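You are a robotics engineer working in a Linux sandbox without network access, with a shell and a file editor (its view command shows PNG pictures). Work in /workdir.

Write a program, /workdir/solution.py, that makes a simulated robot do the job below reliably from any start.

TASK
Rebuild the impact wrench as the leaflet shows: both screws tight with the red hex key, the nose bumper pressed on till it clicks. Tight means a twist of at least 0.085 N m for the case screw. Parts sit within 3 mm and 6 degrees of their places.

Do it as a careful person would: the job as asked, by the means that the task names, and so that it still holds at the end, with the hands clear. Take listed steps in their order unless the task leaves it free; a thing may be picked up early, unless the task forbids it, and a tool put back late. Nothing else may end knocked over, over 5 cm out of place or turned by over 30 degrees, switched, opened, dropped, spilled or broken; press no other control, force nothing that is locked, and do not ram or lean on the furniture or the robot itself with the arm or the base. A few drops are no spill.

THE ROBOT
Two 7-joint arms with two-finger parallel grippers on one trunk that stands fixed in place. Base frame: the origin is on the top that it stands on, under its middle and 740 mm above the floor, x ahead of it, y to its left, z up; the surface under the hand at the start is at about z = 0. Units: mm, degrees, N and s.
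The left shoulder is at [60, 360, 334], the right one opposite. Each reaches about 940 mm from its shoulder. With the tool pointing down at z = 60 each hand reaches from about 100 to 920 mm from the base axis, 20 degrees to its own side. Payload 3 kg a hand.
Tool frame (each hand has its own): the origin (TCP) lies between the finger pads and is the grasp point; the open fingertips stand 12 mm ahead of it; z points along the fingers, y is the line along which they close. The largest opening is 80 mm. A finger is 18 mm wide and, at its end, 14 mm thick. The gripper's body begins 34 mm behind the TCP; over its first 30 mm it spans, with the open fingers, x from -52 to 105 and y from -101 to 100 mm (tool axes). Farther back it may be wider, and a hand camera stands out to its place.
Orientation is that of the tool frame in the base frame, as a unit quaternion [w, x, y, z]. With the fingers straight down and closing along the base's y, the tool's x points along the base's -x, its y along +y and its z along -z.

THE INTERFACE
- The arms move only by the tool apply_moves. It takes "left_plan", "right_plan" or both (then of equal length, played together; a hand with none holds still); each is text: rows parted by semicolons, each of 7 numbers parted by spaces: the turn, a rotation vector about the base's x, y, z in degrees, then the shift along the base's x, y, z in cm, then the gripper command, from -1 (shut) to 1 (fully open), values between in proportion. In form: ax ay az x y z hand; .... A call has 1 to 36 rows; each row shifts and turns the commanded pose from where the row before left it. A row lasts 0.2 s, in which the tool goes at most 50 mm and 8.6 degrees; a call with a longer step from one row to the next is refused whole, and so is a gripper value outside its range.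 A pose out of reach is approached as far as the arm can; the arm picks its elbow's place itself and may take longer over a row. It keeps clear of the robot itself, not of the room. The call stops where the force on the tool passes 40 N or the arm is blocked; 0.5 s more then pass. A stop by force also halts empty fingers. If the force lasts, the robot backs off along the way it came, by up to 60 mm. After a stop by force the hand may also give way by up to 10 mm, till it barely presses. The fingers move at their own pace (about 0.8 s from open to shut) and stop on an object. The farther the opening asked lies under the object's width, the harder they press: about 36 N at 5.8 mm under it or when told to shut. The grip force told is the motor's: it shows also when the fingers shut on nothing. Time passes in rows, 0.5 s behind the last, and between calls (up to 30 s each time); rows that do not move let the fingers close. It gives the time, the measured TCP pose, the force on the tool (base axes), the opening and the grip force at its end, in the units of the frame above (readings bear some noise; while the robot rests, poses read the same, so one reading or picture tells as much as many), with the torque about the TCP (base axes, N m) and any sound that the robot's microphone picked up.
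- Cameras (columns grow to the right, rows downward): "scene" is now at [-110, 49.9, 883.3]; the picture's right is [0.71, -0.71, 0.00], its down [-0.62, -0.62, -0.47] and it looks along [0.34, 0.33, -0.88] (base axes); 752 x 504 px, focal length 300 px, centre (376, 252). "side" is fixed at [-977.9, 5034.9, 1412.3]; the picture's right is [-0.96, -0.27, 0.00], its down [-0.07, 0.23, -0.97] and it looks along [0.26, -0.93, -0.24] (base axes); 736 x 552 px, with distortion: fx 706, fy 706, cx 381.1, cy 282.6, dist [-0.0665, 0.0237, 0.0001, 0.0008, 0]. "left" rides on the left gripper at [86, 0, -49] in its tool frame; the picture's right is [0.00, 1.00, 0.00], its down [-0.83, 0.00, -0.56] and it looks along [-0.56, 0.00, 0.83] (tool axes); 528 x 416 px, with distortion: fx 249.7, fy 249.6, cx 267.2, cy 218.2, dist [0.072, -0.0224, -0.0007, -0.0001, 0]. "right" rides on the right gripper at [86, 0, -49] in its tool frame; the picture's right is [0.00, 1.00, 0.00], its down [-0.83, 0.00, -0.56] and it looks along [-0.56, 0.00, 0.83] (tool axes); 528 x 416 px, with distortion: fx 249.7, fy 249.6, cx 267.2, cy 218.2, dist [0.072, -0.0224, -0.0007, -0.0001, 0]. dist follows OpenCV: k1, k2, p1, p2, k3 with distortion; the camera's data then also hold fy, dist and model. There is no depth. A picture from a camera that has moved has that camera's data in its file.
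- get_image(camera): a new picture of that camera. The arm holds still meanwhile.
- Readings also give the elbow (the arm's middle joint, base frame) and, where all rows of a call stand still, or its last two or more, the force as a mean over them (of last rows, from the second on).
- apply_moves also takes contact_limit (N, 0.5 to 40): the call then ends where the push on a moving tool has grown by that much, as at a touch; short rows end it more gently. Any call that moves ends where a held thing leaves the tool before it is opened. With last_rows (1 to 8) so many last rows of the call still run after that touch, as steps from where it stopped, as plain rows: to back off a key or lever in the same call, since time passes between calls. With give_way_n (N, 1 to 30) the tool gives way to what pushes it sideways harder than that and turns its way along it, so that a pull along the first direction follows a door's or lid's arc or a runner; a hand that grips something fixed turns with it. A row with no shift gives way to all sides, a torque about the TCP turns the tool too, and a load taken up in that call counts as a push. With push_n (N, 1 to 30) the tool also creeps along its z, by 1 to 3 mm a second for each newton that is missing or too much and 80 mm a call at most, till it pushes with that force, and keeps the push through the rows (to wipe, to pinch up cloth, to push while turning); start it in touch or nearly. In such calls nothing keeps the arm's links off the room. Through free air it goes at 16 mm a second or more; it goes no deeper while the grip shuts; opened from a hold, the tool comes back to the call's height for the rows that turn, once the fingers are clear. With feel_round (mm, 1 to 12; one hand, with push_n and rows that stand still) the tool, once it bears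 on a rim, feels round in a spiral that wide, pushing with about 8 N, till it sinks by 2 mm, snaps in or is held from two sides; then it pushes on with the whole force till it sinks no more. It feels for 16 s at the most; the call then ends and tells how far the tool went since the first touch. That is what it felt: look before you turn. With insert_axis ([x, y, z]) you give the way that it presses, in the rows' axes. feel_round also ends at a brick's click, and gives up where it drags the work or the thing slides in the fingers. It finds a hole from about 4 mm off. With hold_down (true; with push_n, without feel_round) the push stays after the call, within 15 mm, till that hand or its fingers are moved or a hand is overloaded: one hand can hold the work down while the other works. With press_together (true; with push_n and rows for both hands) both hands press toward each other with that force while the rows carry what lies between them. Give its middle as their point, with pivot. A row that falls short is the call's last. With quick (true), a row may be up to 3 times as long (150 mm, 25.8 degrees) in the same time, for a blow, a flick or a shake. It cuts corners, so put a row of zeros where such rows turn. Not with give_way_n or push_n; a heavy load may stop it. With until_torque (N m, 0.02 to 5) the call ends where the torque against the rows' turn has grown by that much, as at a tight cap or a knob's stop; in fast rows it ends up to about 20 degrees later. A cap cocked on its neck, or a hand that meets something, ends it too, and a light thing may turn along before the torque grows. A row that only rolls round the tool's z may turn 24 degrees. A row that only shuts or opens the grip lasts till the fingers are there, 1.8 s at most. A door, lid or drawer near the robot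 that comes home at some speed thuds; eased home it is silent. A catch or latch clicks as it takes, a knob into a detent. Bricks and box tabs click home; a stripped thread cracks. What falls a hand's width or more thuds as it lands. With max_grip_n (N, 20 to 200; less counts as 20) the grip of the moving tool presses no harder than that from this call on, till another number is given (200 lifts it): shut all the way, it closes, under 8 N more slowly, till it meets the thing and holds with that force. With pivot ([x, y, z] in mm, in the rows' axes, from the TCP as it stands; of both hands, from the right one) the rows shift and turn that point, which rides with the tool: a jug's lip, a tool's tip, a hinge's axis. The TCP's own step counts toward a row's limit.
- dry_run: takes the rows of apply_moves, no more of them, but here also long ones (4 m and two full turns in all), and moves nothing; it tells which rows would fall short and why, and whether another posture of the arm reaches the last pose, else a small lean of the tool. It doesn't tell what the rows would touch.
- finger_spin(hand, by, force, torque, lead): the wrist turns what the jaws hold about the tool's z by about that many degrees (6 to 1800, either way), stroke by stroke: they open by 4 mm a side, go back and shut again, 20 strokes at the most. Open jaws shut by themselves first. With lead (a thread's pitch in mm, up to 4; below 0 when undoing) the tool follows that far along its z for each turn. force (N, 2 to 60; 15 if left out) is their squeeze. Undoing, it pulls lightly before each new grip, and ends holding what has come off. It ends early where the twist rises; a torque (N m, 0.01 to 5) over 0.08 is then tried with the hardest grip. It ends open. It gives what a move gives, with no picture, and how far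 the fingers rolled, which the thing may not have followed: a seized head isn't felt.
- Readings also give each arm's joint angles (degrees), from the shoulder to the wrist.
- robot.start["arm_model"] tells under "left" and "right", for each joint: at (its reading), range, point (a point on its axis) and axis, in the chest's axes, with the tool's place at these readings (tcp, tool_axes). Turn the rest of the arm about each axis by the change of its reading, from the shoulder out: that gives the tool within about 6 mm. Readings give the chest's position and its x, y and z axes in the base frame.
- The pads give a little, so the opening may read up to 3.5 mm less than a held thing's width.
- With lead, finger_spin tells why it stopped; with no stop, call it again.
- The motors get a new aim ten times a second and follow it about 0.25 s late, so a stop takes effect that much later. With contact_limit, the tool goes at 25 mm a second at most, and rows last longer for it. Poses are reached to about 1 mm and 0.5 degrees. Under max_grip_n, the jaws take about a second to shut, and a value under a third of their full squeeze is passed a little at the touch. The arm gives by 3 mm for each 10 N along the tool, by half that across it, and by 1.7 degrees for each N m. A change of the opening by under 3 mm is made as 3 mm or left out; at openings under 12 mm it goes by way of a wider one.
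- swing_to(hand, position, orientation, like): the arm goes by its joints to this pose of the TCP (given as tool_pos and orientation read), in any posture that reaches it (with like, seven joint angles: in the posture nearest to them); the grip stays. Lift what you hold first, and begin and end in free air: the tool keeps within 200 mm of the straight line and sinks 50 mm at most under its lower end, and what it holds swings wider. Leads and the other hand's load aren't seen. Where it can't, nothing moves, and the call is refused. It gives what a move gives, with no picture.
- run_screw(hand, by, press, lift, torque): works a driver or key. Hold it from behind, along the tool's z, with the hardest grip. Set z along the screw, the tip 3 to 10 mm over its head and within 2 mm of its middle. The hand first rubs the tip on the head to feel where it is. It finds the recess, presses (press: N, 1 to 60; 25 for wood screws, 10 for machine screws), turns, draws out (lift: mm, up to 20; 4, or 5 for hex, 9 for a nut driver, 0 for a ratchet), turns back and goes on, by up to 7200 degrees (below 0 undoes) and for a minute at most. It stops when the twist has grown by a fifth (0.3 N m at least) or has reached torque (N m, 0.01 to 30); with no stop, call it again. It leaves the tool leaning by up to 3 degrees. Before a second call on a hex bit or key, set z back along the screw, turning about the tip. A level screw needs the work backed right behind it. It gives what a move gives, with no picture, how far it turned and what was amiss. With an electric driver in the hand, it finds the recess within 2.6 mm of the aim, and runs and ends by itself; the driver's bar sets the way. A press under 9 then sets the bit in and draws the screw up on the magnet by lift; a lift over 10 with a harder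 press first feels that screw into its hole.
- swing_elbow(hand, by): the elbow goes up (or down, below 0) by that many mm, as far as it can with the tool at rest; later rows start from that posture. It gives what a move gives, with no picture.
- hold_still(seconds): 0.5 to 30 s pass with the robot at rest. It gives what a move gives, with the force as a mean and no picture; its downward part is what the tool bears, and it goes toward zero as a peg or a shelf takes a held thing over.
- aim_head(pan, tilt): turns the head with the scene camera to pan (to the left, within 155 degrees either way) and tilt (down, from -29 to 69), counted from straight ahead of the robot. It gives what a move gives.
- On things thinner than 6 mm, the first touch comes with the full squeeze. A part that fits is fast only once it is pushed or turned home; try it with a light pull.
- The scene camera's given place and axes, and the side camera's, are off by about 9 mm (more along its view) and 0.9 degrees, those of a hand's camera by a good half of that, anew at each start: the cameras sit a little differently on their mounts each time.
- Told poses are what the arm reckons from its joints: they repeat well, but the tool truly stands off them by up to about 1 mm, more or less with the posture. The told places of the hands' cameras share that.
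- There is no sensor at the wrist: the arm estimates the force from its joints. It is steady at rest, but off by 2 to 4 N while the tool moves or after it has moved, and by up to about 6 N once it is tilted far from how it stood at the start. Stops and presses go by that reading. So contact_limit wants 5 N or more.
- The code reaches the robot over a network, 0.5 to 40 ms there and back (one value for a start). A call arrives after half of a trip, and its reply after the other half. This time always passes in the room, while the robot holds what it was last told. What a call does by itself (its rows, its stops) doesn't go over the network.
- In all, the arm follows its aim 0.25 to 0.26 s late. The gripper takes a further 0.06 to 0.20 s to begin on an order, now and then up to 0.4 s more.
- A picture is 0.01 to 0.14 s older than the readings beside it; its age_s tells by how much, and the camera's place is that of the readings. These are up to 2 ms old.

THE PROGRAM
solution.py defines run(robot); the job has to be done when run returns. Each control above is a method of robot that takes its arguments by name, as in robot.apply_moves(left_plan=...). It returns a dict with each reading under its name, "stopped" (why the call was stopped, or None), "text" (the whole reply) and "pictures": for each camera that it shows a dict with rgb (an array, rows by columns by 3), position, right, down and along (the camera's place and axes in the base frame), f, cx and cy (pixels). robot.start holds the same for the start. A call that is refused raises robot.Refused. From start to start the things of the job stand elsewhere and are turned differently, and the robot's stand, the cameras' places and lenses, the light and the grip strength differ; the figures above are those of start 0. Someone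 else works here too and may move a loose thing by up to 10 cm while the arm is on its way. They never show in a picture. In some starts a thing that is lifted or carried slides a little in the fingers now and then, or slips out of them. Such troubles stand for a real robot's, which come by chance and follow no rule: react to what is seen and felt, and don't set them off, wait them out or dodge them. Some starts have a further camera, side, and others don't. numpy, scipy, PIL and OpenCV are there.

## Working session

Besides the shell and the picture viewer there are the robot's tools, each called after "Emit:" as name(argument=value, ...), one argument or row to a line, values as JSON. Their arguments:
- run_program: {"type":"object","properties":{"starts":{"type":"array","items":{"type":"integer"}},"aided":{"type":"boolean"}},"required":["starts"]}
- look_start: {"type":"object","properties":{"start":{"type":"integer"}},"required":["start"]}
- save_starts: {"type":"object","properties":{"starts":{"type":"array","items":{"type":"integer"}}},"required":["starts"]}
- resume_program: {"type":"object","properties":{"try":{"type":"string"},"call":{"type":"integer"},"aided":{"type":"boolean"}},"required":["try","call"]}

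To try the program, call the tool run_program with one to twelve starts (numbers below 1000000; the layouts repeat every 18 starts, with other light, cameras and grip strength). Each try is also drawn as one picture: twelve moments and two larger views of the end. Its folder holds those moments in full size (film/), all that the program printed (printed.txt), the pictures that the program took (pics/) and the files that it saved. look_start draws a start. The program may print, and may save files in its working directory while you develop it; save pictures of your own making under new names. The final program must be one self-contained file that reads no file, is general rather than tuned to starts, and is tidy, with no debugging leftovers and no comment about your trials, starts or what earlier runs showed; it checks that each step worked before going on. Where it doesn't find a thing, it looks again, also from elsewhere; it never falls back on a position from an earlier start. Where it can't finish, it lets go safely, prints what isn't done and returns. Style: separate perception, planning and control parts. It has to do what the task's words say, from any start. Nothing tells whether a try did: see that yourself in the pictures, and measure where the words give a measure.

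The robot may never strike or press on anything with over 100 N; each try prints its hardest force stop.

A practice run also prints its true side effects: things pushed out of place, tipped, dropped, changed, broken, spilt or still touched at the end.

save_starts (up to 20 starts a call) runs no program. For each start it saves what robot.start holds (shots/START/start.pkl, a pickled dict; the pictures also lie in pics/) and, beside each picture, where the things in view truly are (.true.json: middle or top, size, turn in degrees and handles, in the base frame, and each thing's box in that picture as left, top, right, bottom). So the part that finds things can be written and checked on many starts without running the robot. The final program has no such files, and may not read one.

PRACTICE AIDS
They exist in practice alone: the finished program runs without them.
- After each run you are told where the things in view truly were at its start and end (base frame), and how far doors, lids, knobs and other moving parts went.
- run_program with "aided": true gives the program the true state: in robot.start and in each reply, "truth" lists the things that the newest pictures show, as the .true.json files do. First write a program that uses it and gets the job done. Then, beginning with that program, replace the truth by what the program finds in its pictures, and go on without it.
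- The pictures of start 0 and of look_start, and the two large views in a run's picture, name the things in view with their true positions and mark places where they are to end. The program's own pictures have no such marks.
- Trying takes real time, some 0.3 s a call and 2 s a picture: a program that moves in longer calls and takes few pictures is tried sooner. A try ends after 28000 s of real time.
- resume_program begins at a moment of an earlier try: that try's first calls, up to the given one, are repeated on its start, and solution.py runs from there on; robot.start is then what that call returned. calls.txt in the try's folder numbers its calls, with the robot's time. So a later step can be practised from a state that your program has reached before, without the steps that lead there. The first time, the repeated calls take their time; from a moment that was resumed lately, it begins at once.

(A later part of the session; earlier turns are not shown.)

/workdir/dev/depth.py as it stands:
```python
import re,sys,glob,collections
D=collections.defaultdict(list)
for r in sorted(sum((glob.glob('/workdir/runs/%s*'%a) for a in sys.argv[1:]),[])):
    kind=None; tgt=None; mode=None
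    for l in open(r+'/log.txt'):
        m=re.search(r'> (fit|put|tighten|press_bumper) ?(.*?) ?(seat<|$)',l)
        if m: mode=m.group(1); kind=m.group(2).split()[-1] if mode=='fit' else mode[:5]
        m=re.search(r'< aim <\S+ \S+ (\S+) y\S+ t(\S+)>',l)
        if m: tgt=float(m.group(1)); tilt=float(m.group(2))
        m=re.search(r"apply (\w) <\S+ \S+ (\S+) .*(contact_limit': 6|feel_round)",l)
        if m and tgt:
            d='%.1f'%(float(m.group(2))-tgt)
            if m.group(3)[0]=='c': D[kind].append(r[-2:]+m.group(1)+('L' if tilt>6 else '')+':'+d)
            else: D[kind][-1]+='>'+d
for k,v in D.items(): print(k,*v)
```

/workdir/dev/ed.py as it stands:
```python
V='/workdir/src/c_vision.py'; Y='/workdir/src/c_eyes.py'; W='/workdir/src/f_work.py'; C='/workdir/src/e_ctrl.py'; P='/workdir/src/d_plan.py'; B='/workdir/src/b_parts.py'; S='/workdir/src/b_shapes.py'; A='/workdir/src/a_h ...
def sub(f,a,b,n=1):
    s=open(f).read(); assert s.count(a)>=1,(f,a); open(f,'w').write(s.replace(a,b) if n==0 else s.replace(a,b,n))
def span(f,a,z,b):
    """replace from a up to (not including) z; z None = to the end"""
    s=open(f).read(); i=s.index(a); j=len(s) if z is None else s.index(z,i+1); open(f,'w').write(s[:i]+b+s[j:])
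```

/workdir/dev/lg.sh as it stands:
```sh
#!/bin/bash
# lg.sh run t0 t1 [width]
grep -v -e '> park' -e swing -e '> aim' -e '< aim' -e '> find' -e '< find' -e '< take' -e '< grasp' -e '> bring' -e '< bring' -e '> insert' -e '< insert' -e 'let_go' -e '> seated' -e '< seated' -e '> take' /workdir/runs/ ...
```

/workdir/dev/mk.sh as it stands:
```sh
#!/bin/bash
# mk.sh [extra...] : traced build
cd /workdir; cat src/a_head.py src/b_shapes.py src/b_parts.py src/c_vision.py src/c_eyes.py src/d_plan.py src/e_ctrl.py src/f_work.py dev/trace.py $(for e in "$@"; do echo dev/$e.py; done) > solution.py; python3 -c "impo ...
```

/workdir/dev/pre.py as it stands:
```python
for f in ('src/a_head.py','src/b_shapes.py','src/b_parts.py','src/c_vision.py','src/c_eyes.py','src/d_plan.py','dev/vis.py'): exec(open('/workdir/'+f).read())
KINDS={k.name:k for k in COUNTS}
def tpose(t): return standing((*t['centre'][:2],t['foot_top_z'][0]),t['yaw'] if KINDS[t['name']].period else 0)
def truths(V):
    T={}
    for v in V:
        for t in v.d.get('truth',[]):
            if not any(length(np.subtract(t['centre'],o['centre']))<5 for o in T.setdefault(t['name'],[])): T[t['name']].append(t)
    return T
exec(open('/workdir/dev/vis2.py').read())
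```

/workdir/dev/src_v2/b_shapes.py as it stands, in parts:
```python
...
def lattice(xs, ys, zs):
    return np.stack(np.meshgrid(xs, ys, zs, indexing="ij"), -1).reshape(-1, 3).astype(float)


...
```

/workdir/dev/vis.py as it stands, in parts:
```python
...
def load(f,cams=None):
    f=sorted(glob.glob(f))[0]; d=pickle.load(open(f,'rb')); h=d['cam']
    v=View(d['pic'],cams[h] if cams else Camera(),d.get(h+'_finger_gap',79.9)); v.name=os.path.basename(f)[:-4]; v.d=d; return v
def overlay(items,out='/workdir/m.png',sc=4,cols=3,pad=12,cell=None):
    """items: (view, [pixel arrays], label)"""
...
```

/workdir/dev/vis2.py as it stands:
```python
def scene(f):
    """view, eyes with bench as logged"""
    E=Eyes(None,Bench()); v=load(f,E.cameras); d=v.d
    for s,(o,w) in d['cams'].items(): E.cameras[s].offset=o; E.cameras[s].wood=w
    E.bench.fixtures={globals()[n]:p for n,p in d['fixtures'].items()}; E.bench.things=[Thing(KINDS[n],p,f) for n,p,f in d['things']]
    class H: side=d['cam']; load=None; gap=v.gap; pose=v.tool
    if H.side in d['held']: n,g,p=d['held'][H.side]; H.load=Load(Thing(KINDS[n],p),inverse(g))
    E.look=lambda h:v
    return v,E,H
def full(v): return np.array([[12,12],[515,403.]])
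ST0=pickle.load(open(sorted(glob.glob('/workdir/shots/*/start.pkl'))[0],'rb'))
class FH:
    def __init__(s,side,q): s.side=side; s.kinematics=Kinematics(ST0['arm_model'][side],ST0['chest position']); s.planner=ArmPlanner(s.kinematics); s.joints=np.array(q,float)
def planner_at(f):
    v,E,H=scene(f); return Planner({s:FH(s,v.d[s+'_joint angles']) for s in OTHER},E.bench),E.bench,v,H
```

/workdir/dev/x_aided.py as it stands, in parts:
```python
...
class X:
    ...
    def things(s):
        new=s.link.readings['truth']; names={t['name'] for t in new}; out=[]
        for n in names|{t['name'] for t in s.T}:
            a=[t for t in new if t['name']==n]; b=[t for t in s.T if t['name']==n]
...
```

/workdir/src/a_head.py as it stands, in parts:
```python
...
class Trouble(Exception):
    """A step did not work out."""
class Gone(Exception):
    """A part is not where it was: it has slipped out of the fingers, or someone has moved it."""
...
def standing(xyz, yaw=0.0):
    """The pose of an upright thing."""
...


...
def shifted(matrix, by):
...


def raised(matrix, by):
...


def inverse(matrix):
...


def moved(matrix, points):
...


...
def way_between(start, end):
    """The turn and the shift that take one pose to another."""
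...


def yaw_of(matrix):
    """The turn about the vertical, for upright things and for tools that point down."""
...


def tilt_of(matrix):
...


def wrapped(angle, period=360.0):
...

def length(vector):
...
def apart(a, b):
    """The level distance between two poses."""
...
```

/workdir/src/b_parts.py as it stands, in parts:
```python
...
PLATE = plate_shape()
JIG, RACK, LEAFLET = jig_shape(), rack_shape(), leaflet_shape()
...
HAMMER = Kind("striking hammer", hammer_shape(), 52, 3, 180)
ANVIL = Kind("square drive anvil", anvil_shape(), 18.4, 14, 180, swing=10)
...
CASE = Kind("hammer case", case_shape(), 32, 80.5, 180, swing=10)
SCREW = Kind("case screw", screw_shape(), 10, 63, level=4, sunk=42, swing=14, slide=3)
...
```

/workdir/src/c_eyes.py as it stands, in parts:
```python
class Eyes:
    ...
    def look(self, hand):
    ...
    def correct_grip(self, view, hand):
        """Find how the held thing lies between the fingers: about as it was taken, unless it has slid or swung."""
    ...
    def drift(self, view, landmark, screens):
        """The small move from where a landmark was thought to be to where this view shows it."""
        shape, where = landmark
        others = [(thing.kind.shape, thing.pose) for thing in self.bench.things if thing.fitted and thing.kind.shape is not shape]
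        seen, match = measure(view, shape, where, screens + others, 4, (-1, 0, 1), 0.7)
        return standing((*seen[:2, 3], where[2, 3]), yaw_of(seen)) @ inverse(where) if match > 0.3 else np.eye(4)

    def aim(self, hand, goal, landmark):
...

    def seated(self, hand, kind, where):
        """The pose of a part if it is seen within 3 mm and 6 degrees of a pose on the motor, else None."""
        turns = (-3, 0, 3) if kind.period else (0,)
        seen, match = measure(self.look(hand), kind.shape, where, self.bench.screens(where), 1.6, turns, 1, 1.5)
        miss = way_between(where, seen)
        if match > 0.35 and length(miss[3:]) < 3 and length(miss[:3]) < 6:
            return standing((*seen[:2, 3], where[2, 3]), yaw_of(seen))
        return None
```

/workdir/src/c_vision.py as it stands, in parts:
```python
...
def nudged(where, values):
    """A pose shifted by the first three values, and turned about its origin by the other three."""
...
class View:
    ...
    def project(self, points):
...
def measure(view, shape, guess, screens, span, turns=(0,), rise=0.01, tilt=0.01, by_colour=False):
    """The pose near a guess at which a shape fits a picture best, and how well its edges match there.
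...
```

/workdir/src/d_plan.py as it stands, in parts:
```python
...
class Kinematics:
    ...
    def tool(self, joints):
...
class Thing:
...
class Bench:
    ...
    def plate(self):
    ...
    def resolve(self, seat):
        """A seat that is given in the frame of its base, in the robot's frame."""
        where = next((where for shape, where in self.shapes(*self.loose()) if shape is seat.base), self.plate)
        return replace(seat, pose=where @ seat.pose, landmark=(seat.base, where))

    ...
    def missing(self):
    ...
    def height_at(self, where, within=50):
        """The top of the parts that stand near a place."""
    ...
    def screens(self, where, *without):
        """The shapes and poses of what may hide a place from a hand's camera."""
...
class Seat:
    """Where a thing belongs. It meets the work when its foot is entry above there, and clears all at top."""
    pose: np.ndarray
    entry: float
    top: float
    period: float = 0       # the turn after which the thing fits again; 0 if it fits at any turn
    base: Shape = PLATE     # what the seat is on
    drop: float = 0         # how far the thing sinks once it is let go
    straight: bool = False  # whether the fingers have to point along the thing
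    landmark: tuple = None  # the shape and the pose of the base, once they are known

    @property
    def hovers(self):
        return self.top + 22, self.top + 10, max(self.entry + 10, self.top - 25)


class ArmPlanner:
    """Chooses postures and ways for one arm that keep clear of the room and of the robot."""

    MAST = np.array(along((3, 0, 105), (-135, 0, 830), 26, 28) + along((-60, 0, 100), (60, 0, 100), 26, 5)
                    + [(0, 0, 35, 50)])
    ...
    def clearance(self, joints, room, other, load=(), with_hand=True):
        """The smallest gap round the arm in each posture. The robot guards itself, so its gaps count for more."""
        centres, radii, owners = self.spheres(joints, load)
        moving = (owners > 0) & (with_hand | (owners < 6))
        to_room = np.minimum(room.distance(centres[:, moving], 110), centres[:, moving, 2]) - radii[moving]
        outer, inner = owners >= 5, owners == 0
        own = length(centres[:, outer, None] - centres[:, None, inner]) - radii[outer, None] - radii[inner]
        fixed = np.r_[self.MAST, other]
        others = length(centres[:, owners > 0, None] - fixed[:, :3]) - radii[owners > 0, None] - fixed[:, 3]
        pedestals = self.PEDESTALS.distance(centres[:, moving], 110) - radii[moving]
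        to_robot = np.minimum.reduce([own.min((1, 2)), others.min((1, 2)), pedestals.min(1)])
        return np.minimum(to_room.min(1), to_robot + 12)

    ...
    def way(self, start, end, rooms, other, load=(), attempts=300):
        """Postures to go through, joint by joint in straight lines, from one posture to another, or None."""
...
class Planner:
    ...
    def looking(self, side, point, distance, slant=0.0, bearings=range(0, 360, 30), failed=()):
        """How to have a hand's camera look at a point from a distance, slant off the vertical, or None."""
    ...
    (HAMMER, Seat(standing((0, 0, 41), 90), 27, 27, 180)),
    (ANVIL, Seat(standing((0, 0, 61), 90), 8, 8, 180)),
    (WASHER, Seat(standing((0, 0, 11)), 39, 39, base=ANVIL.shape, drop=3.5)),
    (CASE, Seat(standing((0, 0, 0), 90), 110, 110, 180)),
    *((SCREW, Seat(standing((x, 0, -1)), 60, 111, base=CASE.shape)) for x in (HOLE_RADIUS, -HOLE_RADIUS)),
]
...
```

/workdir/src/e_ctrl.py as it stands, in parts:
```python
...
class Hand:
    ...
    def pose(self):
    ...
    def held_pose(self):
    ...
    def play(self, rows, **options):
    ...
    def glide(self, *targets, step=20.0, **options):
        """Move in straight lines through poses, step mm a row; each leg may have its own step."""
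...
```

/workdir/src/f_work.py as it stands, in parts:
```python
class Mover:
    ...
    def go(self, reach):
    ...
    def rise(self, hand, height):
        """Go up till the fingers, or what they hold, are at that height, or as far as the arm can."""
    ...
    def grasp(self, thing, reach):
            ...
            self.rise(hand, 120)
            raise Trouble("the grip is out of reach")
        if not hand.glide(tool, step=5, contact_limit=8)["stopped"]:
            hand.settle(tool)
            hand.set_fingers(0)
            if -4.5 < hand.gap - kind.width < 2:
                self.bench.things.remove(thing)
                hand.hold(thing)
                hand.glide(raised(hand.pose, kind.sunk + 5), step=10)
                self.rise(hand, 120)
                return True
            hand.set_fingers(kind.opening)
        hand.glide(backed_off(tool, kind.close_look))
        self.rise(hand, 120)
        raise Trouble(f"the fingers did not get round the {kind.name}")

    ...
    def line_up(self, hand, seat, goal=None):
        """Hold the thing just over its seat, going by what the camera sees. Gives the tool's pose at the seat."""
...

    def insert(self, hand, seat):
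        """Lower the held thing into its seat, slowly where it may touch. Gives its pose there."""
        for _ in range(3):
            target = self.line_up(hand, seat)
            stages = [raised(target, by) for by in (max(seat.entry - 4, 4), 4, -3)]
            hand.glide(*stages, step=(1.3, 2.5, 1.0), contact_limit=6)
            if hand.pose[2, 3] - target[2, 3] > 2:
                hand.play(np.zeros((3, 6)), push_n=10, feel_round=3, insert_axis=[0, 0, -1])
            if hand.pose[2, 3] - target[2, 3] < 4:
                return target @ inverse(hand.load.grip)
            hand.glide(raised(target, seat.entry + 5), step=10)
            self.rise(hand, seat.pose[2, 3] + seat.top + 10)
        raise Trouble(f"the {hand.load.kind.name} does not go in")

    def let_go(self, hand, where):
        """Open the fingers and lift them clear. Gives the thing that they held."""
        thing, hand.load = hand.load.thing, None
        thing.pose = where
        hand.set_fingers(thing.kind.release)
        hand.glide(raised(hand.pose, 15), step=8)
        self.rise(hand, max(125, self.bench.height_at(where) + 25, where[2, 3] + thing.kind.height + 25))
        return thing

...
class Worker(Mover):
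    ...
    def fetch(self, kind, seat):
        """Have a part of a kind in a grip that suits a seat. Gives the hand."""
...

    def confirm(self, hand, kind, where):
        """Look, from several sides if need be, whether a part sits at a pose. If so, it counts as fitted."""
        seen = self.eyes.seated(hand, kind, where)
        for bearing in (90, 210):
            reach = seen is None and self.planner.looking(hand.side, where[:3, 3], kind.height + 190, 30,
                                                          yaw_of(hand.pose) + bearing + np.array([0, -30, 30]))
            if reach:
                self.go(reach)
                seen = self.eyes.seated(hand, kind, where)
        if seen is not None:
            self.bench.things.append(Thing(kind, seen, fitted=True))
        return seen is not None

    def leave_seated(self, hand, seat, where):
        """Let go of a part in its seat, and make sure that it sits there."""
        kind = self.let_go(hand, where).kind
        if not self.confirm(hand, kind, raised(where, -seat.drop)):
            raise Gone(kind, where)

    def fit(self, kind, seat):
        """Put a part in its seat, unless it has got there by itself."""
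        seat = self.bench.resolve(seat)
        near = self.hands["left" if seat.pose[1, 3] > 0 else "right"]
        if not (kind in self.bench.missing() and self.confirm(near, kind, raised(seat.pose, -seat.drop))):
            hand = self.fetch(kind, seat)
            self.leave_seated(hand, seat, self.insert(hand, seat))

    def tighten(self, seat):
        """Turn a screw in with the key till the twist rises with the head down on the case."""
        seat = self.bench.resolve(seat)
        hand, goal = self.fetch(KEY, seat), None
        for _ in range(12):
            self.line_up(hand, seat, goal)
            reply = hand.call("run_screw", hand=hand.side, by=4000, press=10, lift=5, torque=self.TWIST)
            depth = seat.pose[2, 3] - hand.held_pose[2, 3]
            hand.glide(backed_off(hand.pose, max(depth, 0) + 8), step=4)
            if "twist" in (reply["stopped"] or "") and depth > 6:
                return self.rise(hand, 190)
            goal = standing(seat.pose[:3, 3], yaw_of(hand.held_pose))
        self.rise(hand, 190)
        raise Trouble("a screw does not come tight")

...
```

```bash
cd /workdir; cat > dev/show.py <<'E'
exec(open('/workdir/dev/pre.py').read())
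# show.py run pattern... : crops round the jig (or whole with 'full')
items=[]; args=sys.argv[2:]; whole='full' in args
for a in [a for a in args if a!='full']:
    v,E,H=scene('/workdir/runs/%s*/%s*.pkl'%(sys.argv[1],a))
    px=full(v) if whole else v.project(moved(E.bench.plate,lattice([-50,50],[-55,55],[0,115])))
    items.append((v,[np.clip(px,0,v.size-1)],v.name))
overlay(items,cell=480,cols=3,pad=0)
E
python3 dev/show.py 029_start46 0261 0287 0304 0306 0315 0332
```

```text
(no output)
```

View /workdir/m.png

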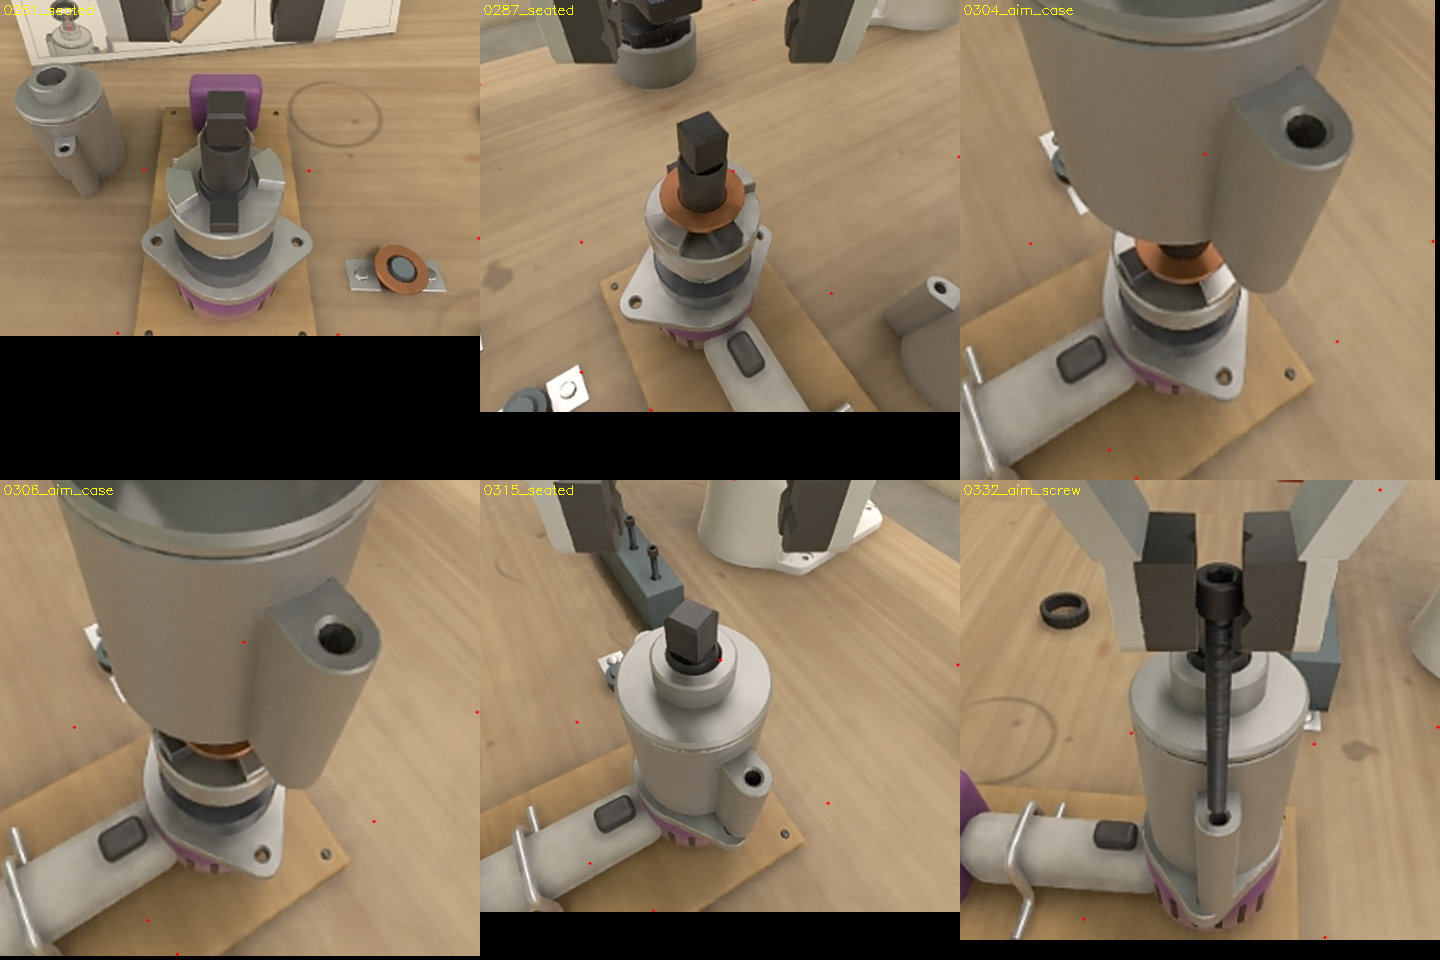

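```bash
cd /workdir; bash dev/lg.sh 029_start44 576 662 170 | grep -v -e "M case screw" | cut -c1-200; python3 dev/depth.py 029
```

```text
 576.4 #380 r <285 98.1 162.6 y104.8 t0.5> F [-1 0.2 -2.2] gap 31.3 {cl: 6} : TOUCH
 577.5 #381 r <285.1 98.2 162.6 y104.5 t0.5> F [ 0.3 -0.3 0.4] gap 40.3 
 578.5 #382 r <285.1 98.7 177.3 y104.5 t0.5> F [-0.6 0.5 -1.2] gap 40.3 
 579.4 #384 r <284.9 98.9 217.5 y104.5 t0.5> F [-2.7 -1.2 -2.7] gap 40.3 
 579.4 M hammer case m0.71 [-0.6 -0.6 0.2 -0.1 -0.2 0.3] err[-0.2 -1.2 -0.3] yaw0 tilt0
 579.4 > fit case screw seat<41 0 -1 y-0 t0>
 579.4 > grasp screw<224.2 -85.7 4 y0 t0> Reach(right <226.3 -87.9 79 y135 t0> hover72 c48 q[ 59 -18 -1 171 -1 28 -76.])
 588.7 #388 r <226.2 -87.8 150.8 y135 t0.1> F [-1.8 0.2 -0.9] gap 26.4 
 589.8 #390 r <227.5 -87.6 126.5 y135 t0.2> F [-0.9 -0.7 -1.2] gap 26.4 
 592.5 #393 r <226.7 -88.3 79 y135 t0.3> F [-1.6 0.8 -0.3] gap 26.4 {cl: 8} 
 593.6 #394 r <226.7 -88.3 78.9 y135 t0.3> F [-0.3 1.2 -0.4] gap 8.4 
 595.1 #395 r <226.1 -88.8 126 y135 t0.4> F [-2 1.3 -1.4] gap 8.4 
 596.5 #397 r <225.6 -88.9 195.2 y135 t0.4> F [ 0.7 0.2 -3.8] gap 8.4 
 600.5 grip m0.85 [-0.1 -0.3 0.1 -0.1 0 0 ] err[-0.6 -1.2 0.2] yaw0 tilt0
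 600.5 M hammer case m0.69 [-0.1 0.7 -0.1 -0 -0 -0.1] err[-0.1 -0.6 -0.6] yaw0 tilt0
 602.8 #402 r <286.3 143 209.1 y-120 t0.4> F [ 0.2 -1.2 -3.2] gap 8.4 
 602.8 grip m0.82 [-0 -0.3 0 -0.1 0.3 0 ] err[-0.9 -1.5 -0.2] yaw0 tilt0
 602.8 M hammer case m0.60 [-0.6 0.6 0.5 -0 -0 -0.3] err[-0.6 -0.7 -0 ] yaw-0 tilt0
 603.8 #404 r <286.3 143 207 y-120 t0.3> F [-2.7 -1.2 0.3] gap 8.4 
 603.8 MISS screw r 0.43 tool -0.02 0.43 grip 1.70 0.04 tilt 0
 610.5 #405 r <285.8 142.9 144.8 y-120 t0.4> F [-0.1 1.8 -0.3] gap 8.4 {cl: 6} : TOUCH
 611.6 #406 r <285.9 142.8 145 y-119.9 t0.2> F [-1.3 3.3 -1.9] gap 18 
 612.6 #407 r <286.4 142.6 159.5 y-120 t0.2> F [-0.8 -0.9 -2 ] gap 18.3 
 613.7 #409 r <286.2 142.3 217.2 y-120 t0.4> F [-2.1 0.7 -3.2] gap 18.3 
 613.7 > fit case screw seat<-41 0 -1 y-0 t0>
 613.7 > grasp screw<224.1 -135.7 4 y0 t0> Reach(left <224.1 -132.7 79 y-90 t0> hover72 c58 q[ 74 12 -2 134 1 35 -19.])
 629.7 #417 l <224.7 -133 150.8 y-90 t0.1> F [ 0.4 1.7 -0.1] gap 25.7 
 630.7 #419 l <224.7 -132.1 126.3 y-90 t0.1> F [0.5 0.4 1.1] gap 25.7 
 633.4 #422 l <224.3 -132.5 79.1 y-90 t0.1> F [-1.2 0.9 1.5] gap 25.7 {cl: 8} 
 634.7 #423 l <224.3 -132.5 79.1 y-90 t0.1> F [-1.2 0.8 1.5] gap 9 
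 636.2 #424 l <224 -132 125.9 y-90 t0.1> F [ 0.1 0.9 -1.2] gap 9 
 637.5 #426 l <223.8 -131.4 195.1 y-90 t0.2> F [ 0.2 0.4 -1.2] gap 9 
 640 grip m0.83 [-0.1 -0.1 0.3 -0.2 -0.5 0 ] err[-0.3 -0.7 0.6] yaw-0 tilt0
 640 M hammer case m0.58 [-2.2 1.5 0.1 0 -0 -2.3] err[-0.3 -0.7 -0.4] yaw1 tilt0
 642.2 #430 l <281.9 62.3 210.5 y-91.9 t0.7> F [-0.3 1.4 1.7] gap 9 
 642.2 grip m0.76 [-0.1 -0 0.3 -0.1 -0 0 ] err[-0.5 -0.5 0.2] yaw-0 tilt1
 642.2 M hammer case m0.59 [-2.1 1.4 0.1 0 -0 -2.5] err[-0.2 -0.9 -0.4] yaw1 tilt0
 643.3 #432 l <281.5 62.3 207 y-92.4 t0.2> F [0.3 1 0.4] gap 9 
 643.3 MISS screw l 3.35 tool -0.45 -3.32 grip 0.54 0.50 tilt 0
 648.6 #433 l <281.3 61.2 160.2 y-92.4 t0.2> F [0.1 0.6 1.4] gap 9 {cl: 6} : TOUCH
 652.6 #434 l <284.9 60.8 145.4 y-92.1 t0.5> F [-0.8 0.8 -0.5] gap 8.7 {push: 10, feel: 3} went: [2.7, 0.3, 0.2] | stops so far: 1, the hardest at 54 N | : the force on t
 653.7 #435 l <284.8 60.9 145.3 y-92.1 t0.5> F [-0.8 1.4 -0.9] gap 17.7 stops so far: 1, the hardest at 54 N
 654.6 #436 l <284.9 60.8 160.3 y-92.1 t0.5> F [ 0.6 0.5 -1.3] gap 17.7 stops so far: 1, the hardest at 54 N
 655.8 #438 l <284.3 61 217.2 y-92.1 t0.5> F [-0.8 0.8 0.3] gap 17.7 stops so far: 1, the hardest at 54 N
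 655.8 > tighten seat<41 0 71 y-0 t0>
 655.8 > grasp key<225.2 -210.5 4 y-0 t0> Reach(left <225.2 -210.5 114 y180 t0> hover72 c14 q[ 73 18 1 117 -0 45 -106.])
 659.5 #441 l <225.4 -210.8 185.7 y179.9 t0.1> F [1.6 1.4 0.9] gap 30.7 stops so far: 1, the hardest at 54 N
 659.5 M red hex key m0.83 [-0.3 0.1 0 0 0 0.1] err[-0.1 -0.4 -0.8] yaw0 tilt0
 660.5 #443 l <224.9 -211 161.4 y179.9 t0.1> F [-1.1 1 1.2] gap 30.7 stops so far: 1, the hardest at 54 N
 660.5 M red hex key m0.80 [ 0.1 -0.1 0 0 0 -0 ] err[ 0 -0.5 -0.8] yaw0 tilt0
gear 41l:0.1 41l:0.2 41lL:12.2>3.3 44r:1.0 44rL:0.9 44r:0.7 45l:-0.3 45l:-0.1 45l:-0.3 46l:-0.3 46l:-0.1 46l:9.5>-0.1
spindle 41l:0.3 44r:0.7 45lL:0.1 46r:-0.2
seat 41l:-0.1 44rL:0.8 45l:-0.4 46l:-0.2
spring 41rL:-0.1 44rL:-0.8 45rL:-0.5 46l:-0.3
hammer 41r:2.0 44r:2.7>2.4 45r:0.5 46l:0.1
anvil 41r:0.4 44r:7.9>1.3 45rL:5.7>1.7 46l:4.7>0.4
washer 41l:0.6 44r:0.7 45l:0.1 46l:-1.5
case 41l:31.4 41l:0.3 44r:31.9 44r:1.2 45l:31.1 45l:0.5 46l:31.5 46l:5.2>3.9
screw 41l:1.4 41lL:1.1 44r:0.9 44l:15.8>1.0 45l:0.0 45lL:0.4 46l:1.0 46lL:1.1
put 41rL:0.6 45lL:39.6>-0.5 46rL:42.8>0.7
```

```bash
cd /workdir; bash dev/lg.sh 029_start44 322 400 150 | cut -c1-150 | head -50; echo; bash dev/lg.sh 029_start45 108 140 150 | cut -c1-150
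```

```text
 322.7 #214 r <284.7 100.3 128.4 y45.2 t0.1> F [ 0.4 1.2 -3.9] gap 51.5 {cl: 6} : TOUCH
 331.9 #215 r <288.3 99.8 128.1 y45.6 t0.4> F [-4.4 2.7 -2.4] gap 51.5 {push: 10, feel: 3} went: [3.4, -0.7, -0.1] | : it sank and bears again, or is 
 333.1 #216 r <288.3 99.8 128.1 y45.6 t0.4> F [-2.4 2.2 -0.6] gap 60.5 
 334 #217 r <287.9 99.6 143 y45.6 t0.4> F [ 0 -1.5 -1.3] gap 60.5 
 334.9 #219 r <288.3 99.7 175.4 y45.6 t0.4> F [-1.7 1.4 -3.2] gap 60.5 
 334.9 M striking hammer m0.66 [ 2.9 -0.5 0.7 0.5 -0.4 -5.6] err[-1.4 -0.3 0.2] yaw2 tilt0
 337.1 M striking hammer m0.69 [ 3.3 0 -0.8 -0.5 -0.6 -8.2] err[-1.1 0.5 -1.3] yaw-1 tilt0
 341.4 M striking hammer m0.68 [ 2.9 0.5 1.2 0 -0.6 -2.7] err[-1.5 0.8 0.7] yaw5 tilt0
 341.4 !! fit Gone('the striking hammer does not stay where it is meant to be')
 341.4 > search <283.8 99.3 111 y-89.5 t0>
 382.1 #245 r <437.4 -301.6 251 y-29.8 t34.2> F [ 0.9 0.2 -1.4] gap 80 

 108.8 #60 l <298.9 -100.1 83.1 y0.2 t0.3> F [1.1 1.6 2.1] gap 16.2 {cl: 6} : TOUCH
 109.9 #61 l <298.6 -99.9 83 y0.2 t0.3> F [0.8 1.2 0.9] gap 24.3 
 110.8 #62 l <298.6 -99.6 98.5 y0.2 t0.3> F [1.2 0.9 0.9] gap 24.3 
 111.7 #64 l <298.4 -99.1 136.4 y0.2 t0.3> F [0.6 1.1 0.1] gap 24.3 
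 111.7 M planet gear m0.49 [-0 -0.4 0.2 0 -0.5 -0 ] err[ 0.6 -0.5 0.1] yaw0 tilt0
 111.7 > fit planet gear seat<-6.7 11.7 0 y-0 t0>
 111.7 > grasp gear<490.4 52.3 -0 y0 t0> Reach(left <490.4 52.3 13.5 y0 t0> hover118 c31 q[ 37 15 -2 132 1 33 35.])
 116.5 #67 l <490.6 52.3 132.3 y0 t0.2> F [0.5 2.5 0.9] gap 32.2 
 116.5 M planet gear m0.63 [ 0.5 0.2 0 -0 -0 -0 ] err[-0.1 -0.5 -0.1] yaw-0 tilt0
 119.6 #69 l <491.1 52.4 53.6 y-0 t0.3> F [-1.4 2 1.4] gap 32.2 
 119.6 M planet gear m0.14 [ 0.8 -1.5 0 0 0 -0 ] err[ 28.6 -55.9 -0.1] yaw-0 tilt0
 119.6 STOCK + gear<463.5 106.4 0 y-0 t0> err[ 0.5 -0.6 -0.1] yaw-0 tilt0
 122 #72 l <490.3 52.7 131.7 y-0 t0.3> F [-1 -1.1 1.4] gap 32.2 
 122 !! take Gone('the planet gear does not stay where it is meant to be')
 122 !! fit Gone('the planet gear does not stay where it is meant to be')
 122.7 #74 l <490.4 52.8 141.5 y-0 t0.3> F [-0.3 -0.8 -0.4] gap 32.2 
 122.7 > search <490.9 52.5 0 y-0 t0>
 122.7 > fit planet gear seat<-6.7 11.7 0 y-0 t0>
 122.7 > grasp gear<463.5 106.4 0 y-0 t0> Reach(left <463.5 106.4 13.5 y-0 t0> hover118 c29 q[ 33 9 -1 142 0 29 32.])
 129.8 #76 l <464.1 106.5 131.7 y0.1 t0.2> F [0.1 0.2 1.5] gap 32.2 
 129.8 M planet gear m0.16 [-5.5 4.8 -0 -0 -0 -0 ] err[ 4.9 -15.8 -0.2] yaw-0 tilt0
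 129.8 STOCK + gear<452.7 126.7 0 y-0 t0> err[-0.3 -0.3 -0.1] yaw-0 tilt0
 129.8 !! take Gone('the planet gear does not stay where it is meant to be')
 129.8 !! fit Gone('the planet gear does not stay where it is meant to be')
 132.9 #79 l <463.7 106.6 142.3 y0 t0.3> F [-0.8 1 0.4] gap 32.2 
 132.9 > search <463.5 106.4 0 y-0 t0>
 132.9 > fit planet gear seat<-6.7 11.7 0 y-0 t0>
 132.9 > grasp gear<452.7 126.7 0 y-0 t0> Reach(left <452.7 126.7 13.5 y-0 t0> hover119 c31 q[ 23 6 8 146 -2 28 32.])
```

```bash
cd /workdir; cat > dev/t36.py <<'E'
exec(open('/workdir/dev/pre.py').read())
R={'plate':[],'jig':[],'case':[],'none':[]}
for r in sorted(sum((glob.glob('/workdir/runs/%s*'%a) for a in sys.argv[1:]),[])):
    for f in sorted(glob.glob(r+'/*aim_screw*.pkl'))[1::2]:
        v,E,H=scene(f); T={t['name']:t for t in v.d['truth']}
        if 'hammer case' not in T: continue
        y0=round(E.bench.plate[1,3]/50)*50; E.correct_grip(v,H); b=v.tool@inverse(H.load.grip); side=np.sign(b[1,3]-y0); hole=np.array((285,y0+41*side,70.))
        t=min([t for t in v.d['truth'] if t['name']=='case screw'],key=lambda t:length(moved(b,(0,0,36))-t['centre'])); e=(moved(b,(0,0,36))-t['centre'])[:2]
        scr=[(SCREW.shape,b)]; out=[]
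        believed=moved(E.bench.plate,(0,41*side,0))
        for n,sh in (('plate',PLATE),('jig',JIG),('none',None)):
            others=[(t.kind.shape,t.pose) for t in E.bench.things if t.fitted]
            if sh: seen,m=measure(v,sh,E.bench.plate,scr+others,2.4,(-1,0,1),0.7)
            else: seen,m=E.bench.plate,0
            d=moved(seen,(0,41*side,0))[:2]-hole[:2]-e; d=v.tool[:2,:2].T@d; R[n].append(d); out+=[n,d.round(1),'m%.2f'%m]
        print(r[-6:],*out)
for k,a in R.items():
    if a: print(k,np.mean(a,0),np.std(a,0))
E
python3 dev/t36.py 026 027 028 029
```

```text
tart38 plate [1.9 0.9] m0.81 jig [1.6 0.2] m0.61 none [1.2 0.4] m0.00
tart38 plate [2.4 1.3] m0.66 jig [0.8 0.4] m0.62 none [0.3 0.2] m0.00
tart41 plate [3.3 1.8] m0.74 jig [1.5 0.2] m0.72 none [ 1.  -0.4] m0.00
tart41 plate [0.1 0.7] m0.82 jig [ 0.8 -0.4] m0.72 none [ 0.3 -0.4] m0.00
tart45 plate [-0.4 -1.1] m0.79 jig [1.1 0.3] m0.71 none [ 0.1 -0.6] m0.00
tart45 plate [0.6 1.5] m0.83 jig [1.4 0.1] m0.68 none [1.2 0.1] m0.00
tart49 plate [-0.2 -0.9] m0.83 jig [-0.1 -0.4] m0.71 none [0.4 0.3] m0.00
tart49 plate [0.4 0.9] m0.79 jig [ 1.  -0.1] m0.62 none [ 0.8 -0.6] m0.00
tart51 plate [-0.7 -0.9] m0.87 jig [0.  0.2] m0.67 none [-0.2  0.1] m0.00
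tart51 plate [-0.5  1.1] m0.79 jig [ 0.2 -0.3] m0.73 none [-0.4  0.1] m0.00
tart41 plate [3.2 2.1] m0.70 jig [1.7 0.6] m0.69 none [1.  0.2] m0.00
tart41 plate [-0.6  1.2] m0.78 jig [ 0.2 -0.1] m0.72 none [-0.2  0.3] m0.00
tart44 plate [-0.  -0.8] m0.74 jig [ 1.7 -0.1] m0.69 none [ 1.  -0.5] m0.00
tart44 plate [1.  0.2] m0.74 jig [ 0.9 -0.1] m0.72 none [0.5 0.3] m0.00
tart45 plate [ 0.2 -1.4] m0.82 jig [1.6 0.1] m0.69 none [ 0.9 -0.4] m0.00
tart45 plate [1.3 1.1] m0.73 jig [ 1.9 -0.1] m0.67 none [2.  0.1] m0.00
tart46 plate [ 0.2 -0.3] m0.79 jig [1.3 1.6] m0.63 none [-0.1  0.1] m0.00
tart46 plate [-1.1  0. ] m0.73 jig [-0.8 -0.9] m0.65 none [-0.8 -0.8] m0.00
plate [0.62 0.4 ] [1.27 1.05]
jig [0.93 0.07] [0.74 0.49]
none [ 0.49 -0.07] [0.67 0.37]
```

```bash
cd /workdir; cat > dev/t37.py <<'E'
exec(open('/workdir/dev/pre.py').read())
import collections
R=collections.defaultdict(list)
for r in sorted(sum((glob.glob('/workdir/runs/%s*'%a) for a in sys.argv[1:]),[])):
    for f in sorted(glob.glob(r+'/*aim_*.pkl'))[1::2]:
        if any(n in f for n in ('screw','key','washer','bumper')): continue
        v,E,H=scene(f); k=H.load.kind
        y0=round(E.bench.plate[1,3]/50)*50; E.correct_grip(v,H); b=v.tool@inverse(H.load.grip)
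        if length(b[:2,3]-(285,y0))>20: continue
        T=[t for t in v.d['truth'] if t['name']==k.name]
        if not T: continue
        c=moved(b,(0,0,k.height/2)); t=min(T,key=lambda t:length(c-t['centre'])); e=(c-t['centre'])[:2]
        if length(e)>4: continue
        D=E.drift(v,(PLATE,E.bench.plate),[(k.shape,b)]); Rt=v.tool[:2,:2].T
        R[k.name].append(np.r_[Rt@((D@E.bench.plate)[:2,3]-(285,y0)-e),Rt@(E.bench.plate[:2,3]-(285,y0)-e),yaw_of(D@E.bench.plate),yaw_of(E.bench.plate)])
for k,a in R.items(): print(k[-7:],len(a),np.mean(a,0),np.std(a,0))
E
python3 dev/t37.py 026 027 028 029
```

```text
et gear 41 [-0.13 -0.04  0.13  0.06  0.12  0.27] [0.9  0.38 0.67 0.49 0.3  0.13]
spindle 12 [-0.07  0.29 -0.09  0.34  0.06  0.25] [0.45 0.31 0.56 0.79 0.35 0.13]
ng seat 12 [0.05 0.03 0.11 0.02 0.11 0.25] [0.53 0.42 0.34 0.74 0.27 0.13]
 spring 12 [-0.36 -0.15 -0.2  -0.04  0.08  0.25] [0.51 0.43 0.62 0.7  0.29 0.13]
 hammer 18 [-0.29  0.15 -0.59  0.08  0.12  0.26] [0.55 0.46 0.87 0.62 0.38 0.11]
e anvil 11 [-0.   -0.1  -0.11 -0.05  0.12  0.24] [1.11 0.41 0.97 0.58 0.34 0.12]
er case 10 [ 0.77 -0.04  0.02 -0.17  0.11  0.25] [0.46 0.48 0.32 0.24 0.29 0.12]
```

```bash
cd /workdir; cat > /tmp/e.py <<'E'
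exec(open('/workdir/dev/ed.py').read())
sub(Y,'''        """The small move from where a landmark was thought to be to where this view shows it."""''','''        """The small move from where a landmark was thought to be to where this view shows it.

        The plate is fixed and was measured about as well before, so it counts half.
        """''')
sub(Y,'''        return standing((*seen[:2, 3], where[2, 3]), yaw_of(seen)) @ inverse(where) if match > 0.3 else np.eye(4)
''','''        share = 0 if match < 0.3 else 0.5 if shape is PLATE else 1
        return nudged(where, share * np.roll(way_between(where, seen), 3) * (1, 1, 0, 0, 0, 1)) @ inverse(where)
''')
span(Y,'    def seated(',None,'''    def seated(self, hand, kind, where):
        """The pose of a part if it is seen near a pose on the motor, upright and fully down, else None."""
        turns = (-8, -4, 0, 4, 8) if kind.period else (0,)
        seen, match = measure(self.look(hand), kind.shape, where, self.bench.screens(where), 2.4, turns, 1, 1.5)
        if match > 0.35 and abs(seen[2, 3] - where[2, 3]) < 2.5 and tilt_of(seen) < 5:
            return standing((*seen[:2, 3], where[2, 3]), yaw_of(seen))
        return None
''')
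sub(P,"to_robot = np.minimum.reduce([own.min((1, 2)), others.min((1, 2)), pedestals.min(1)])","to_robot = np.minimum.reduce([own.min((1, 2)), others.min((1, 2)), pedestals.min(1)])")
sub(P,"        fixed = np.r_[self.MAST, other]\n","        fixed = np.r_[self.MAST, other + (0, 0, 0, 7)]\n")
sub(P,'''    straight: bool = False ''','''    end: tuple = None       # the point of the plate at which it is to end, drawing its base along
    straight: bool = False ''')
sub(P,'''        return self.top + 22, self.top + 10, max(self.entry + 10, self.top - 25)
''','''        return self.top + 22, self.top + 10, max(self.entry + 10, self.top - 25)

    def admits(self, where):
        """Whether a thing at this pose is near enough to the seat's, and turned as it should be."""
        turn = wrapped(yaw_of(where) - yaw_of(self.pose), self.period) if self.period else 0
        return apart(where, self.pose) < 4 and abs(turn) < 4
''')
sub(P,"    (ANVIL, Seat(standing((0, 0, 61), 90), 8, 8, 180)),","    (ANVIL, Seat(standing((0, 0, 20)), 8, 8, 180, base=HAMMER.shape)),")
sub(P,"60, 111, base=CASE.shape)) for x","60, 111, base=CASE.shape, end=(0, x, -1))) for x")
sub(P,'''        return replace(seat, pose=where @ seat.pose, landmark=(seat.base, where))''','''        return replace(seat, pose=where @ seat.pose, landmark=(seat.base, where))''')
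span(W,'    def insert(','    def let_go','''    def is_home(self, hand, depth):
        """Whether the held thing has gone down to a depth. It may have slid in the fingers on the way."""
        if hand.held_pose[2, 3] - depth > 3.5:
            self.eyes.correct_grip(self.eyes.look(hand), hand)
        return hand.held_pose[2, 3] - depth < 3.5

    def insert(self, hand, seat):
        """Lower the held thing into its seat, slowly where it may touch. Gives its pose there."""
        depth = seat.pose[2, 3]
        for _ in range(3):
            mouth = target = self.line_up(hand, seat)
            if seat.end:
                target = shifted(mouth, moved(self.bench.plate, seat.end) - (mouth @ inverse(hand.load.grip))[:3, 3])
            hand.glide(raised(mouth, max(seat.entry - 4, 4)), raised(target, 4), raised(target, -3),
                       step=(1.3, 2.5, 1.0), contact_limit=6)
            if hand.held_pose[2, 3] - depth > 2:
                hand.play(np.zeros((5, 6)), push_n=7)
            if not self.is_home(hand, depth):
                hand.play(np.zeros((3, 6)), push_n=10, feel_round=3, insert_axis=[0, 0, -1])
            if self.is_home(hand, depth):
                return standing((*hand.held_pose[:2, 3], depth), yaw_of(hand.held_pose))
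            hand.glide(raised(hand.pose, depth + seat.entry + 5 - hand.held_pose[2, 3]), step=10)
            self.rise(hand, depth + seat.top + 10)
        raise Trouble(f"the {hand.load.kind.name} does not go in")

''')
span(W,'    def confirm(','    def tighten','''    def confirm(self, hand, kind, where):
        """Look, from several sides if need be, whether a part sits at a pose. If so, gives it as a fitted thing."""
        seen = self.eyes.seated(hand, kind, where)
        for bearing in (90, 210):
            reach = seen is None and self.planner.looking(hand.side, where[:3, 3], kind.height + 190, 30,
                                                          yaw_of(hand.pose) + bearing + np.array([0, -30, 30]))
            if reach:
                self.go(reach)
                seen = self.eyes.seated(hand, kind, where)
        if seen is None:
            return None
        self.bench.things.append(Thing(kind, seen, fitted=True))
        return self.bench.things[-1]

    def leave_seated(self, hand, seat, where):
        """Let go of a part in its seat, and make sure that it sits there. Gives the part."""
        kind = self.let_go(hand, where).kind
        thing = self.confirm(hand, kind, raised(where, -seat.drop))
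        if thing is None:
            raise Gone(kind, where)
        return thing

    def fit(self, kind, seat):
        """Put a part in its seat, unless it has got there by itself. If it sits askew, put it in once more."""
        seat = self.bench.resolve(seat)
        hand = self.hands["left" if seat.pose[1, 3] > 0 else "right"]
        thing = kind in self.bench.missing() and self.confirm(hand, kind, raised(seat.pose, -seat.drop))
        for _ in range(2):
            if thing and seat.admits(thing.pose):
                return
            if thing:
                thing.fitted = False
            hand = self.fetch(kind, seat)
            thing = self.leave_seated(hand, seat, self.insert(hand, seat))

''')
sub(W,'''                hand.glide(raised(hand.pose, kind.sunk + 5), step=10)
                self.rise(hand, 120)
''','''                hand.glide(raised(hand.pose, kind.sunk + 5), step=10)
                self.rise(hand, max(120, self.bench.height_at(thing.pose) + 15))
''')
E
python3 /tmp/e.py; grep -n "push_n" src/f_work.py
```

```text
159:                hand.play(np.zeros((5, 6)), push_n=7)
161:                hand.play(np.zeros((3, 6)), push_n=10, feel_round=3, insert_axis=[0, 0, -1])
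355:                    hand.play(np.zeros((8, 6)), push_n=force)
```

```bash
cd /workdir; sed -i 's/hand.play(np.zeros((5, 6)), push_n=7)/hand.play(np.zeros((5, 6)), push_n=7, insert_axis=[0, 0, -1])/' src/f_work.py; bash dev/mk.sh; python3 -m pyflakes solution.py 2>&1 | head -5
```

```text
python3.13: No module named pyflakes
```

Emit:
run_program(
  starts=[46,44],
  aided=true,
)

```text
start 46: the program ran to its end; ended at 1366 s after 612 calls; force stops 0; side effects: none; picture: runs/030_start46/film.png
truly, at the start (base frame, mm): planet gear middle [143.0, 2.0, 5.0], turned -152.0 degrees; planet gear middle [345.0, -228.0, 5.0], turned 105.0 degrees; planet gear middle [192.0, -134.0, 5.0], turned -89.0 degrees; ring gear spindle middle [113.0, 147.0, 34.0], turned 54.0 degrees; spring seat middle [214.0, -33.0, 6.0], turned -40.0 degrees; hammer spring middle [306.0, 66.0, 11.0], turned -152.0 degrees; striking hammer middle [435.0, -234.0, 13.0], turned -138.0 degrees; square drive anvil middle [302.0, 139.0, 25.0], turned 22.0 degrees; thrust washer middle [290.0, -225.0, 14.0], turned -90.0 degrees; hammer case middle [401.0, 25.0, 46.0], turned -169.0 degrees; nose bumper middle [444.0, -373.0, 6.0], turned 79.0 degrees; red hex key middle [225.0, -410.0, 62.0], turned 0.0 degrees; leaflet middle [648.0, -82.0, 133.0], turned -81.0 degrees
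truly, at the end (base frame, mm): ring gear spindle middle [285.0, -99.0, 104.0], turned 24.0 degrees; spring seat middle [285.0, -99.0, 92.0], turned -40.0 degrees; hammer spring middle [286.0, -99.0, 100.0], turned -137.0 degrees; striking hammer middle [285.0, -100.0, 125.0], turned -90.0 degrees; square drive anvil middle [285.0, -99.0, 155.0], turned 90.0 degrees; thrust washer middle [286.0, -99.0, 140.0], turned -120.0 degrees; hammer case middle [285.0, -99.0, 116.0], turned -90.0 degrees; nose bumper middle [285.0, -99.0, 154.0], turned 154.0 degrees; cross plate middle [235.0, 1044.0, 29.0], turned -90.0 degrees
t301 #227 Gone the square drive anvil does not stay where it is meant to be
t331 #246 Gone the square drive anvil does not stay where it is meant to be
t332 #247 Trouble the left arm was stopped: stopped (left hand): the held thing left the tool; the commanded pose is now the measured one
t423 #312 Trouble the right arm cannot go that way: it found no way there; nothing moved

start 44: the program ran to its end; ended at 1076 s after 462 calls; force stops 0; side effects: none; picture: runs/030_start44/film.png
truly, at the start (base frame, mm): planet gear middle [176.0, 58.0, 5.0], turned 53.0 degrees; planet gear middle [495.0, 120.0, 5.0], turned 45.0 degrees; planet gear middle [476.0, 302.0, 5.0], turned -18.0 degrees; ring gear spindle middle [186.0, 225.0, 34.0], turned -31.0 degrees; spring seat middle [264.0, 419.0, 6.0], turned 125.0 degrees; hammer spring middle [204.0, 332.0, 11.0], turned -144.0 degrees; striking hammer middle [379.0, 12.0, 13.0], turned -32.0 degrees; square drive anvil middle [185.0, 137.0, 25.0], turned 66.0 degrees; thrust washer middle [290.0, -25.0, 14.0], turned -90.0 degrees; hammer case middle [408.0, -295.0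, 46.0], turned -101.0 degrees; nose bumper middle [387.0, -74.0, 6.0], turned -161.0 degrees; leaflet middle [653.0, -22.0, 133.0], turned -98.0 degrees; red hex key middle [225.0, -210.0, 62.0], turned 0.0 degrees
truly, at the end (base frame, mm): square drive anvil middle [285.0, 100.0, 155.0], turned 90.0 degrees; hammer case middle [285.0, 100.0, 116.0], turned -90.0 degrees; case screw middle [285.0, 141.0, 100.0], turned 20.0 degrees; case screw middle [285.0, 59.0, 100.0], turned -96.0 degrees; nose bumper middle [285.0, 100.0, 154.0], turned 170.0 degrees; pump strainer middle [340.0, -1170.0, 26.0], turned -90.0 degrees
```

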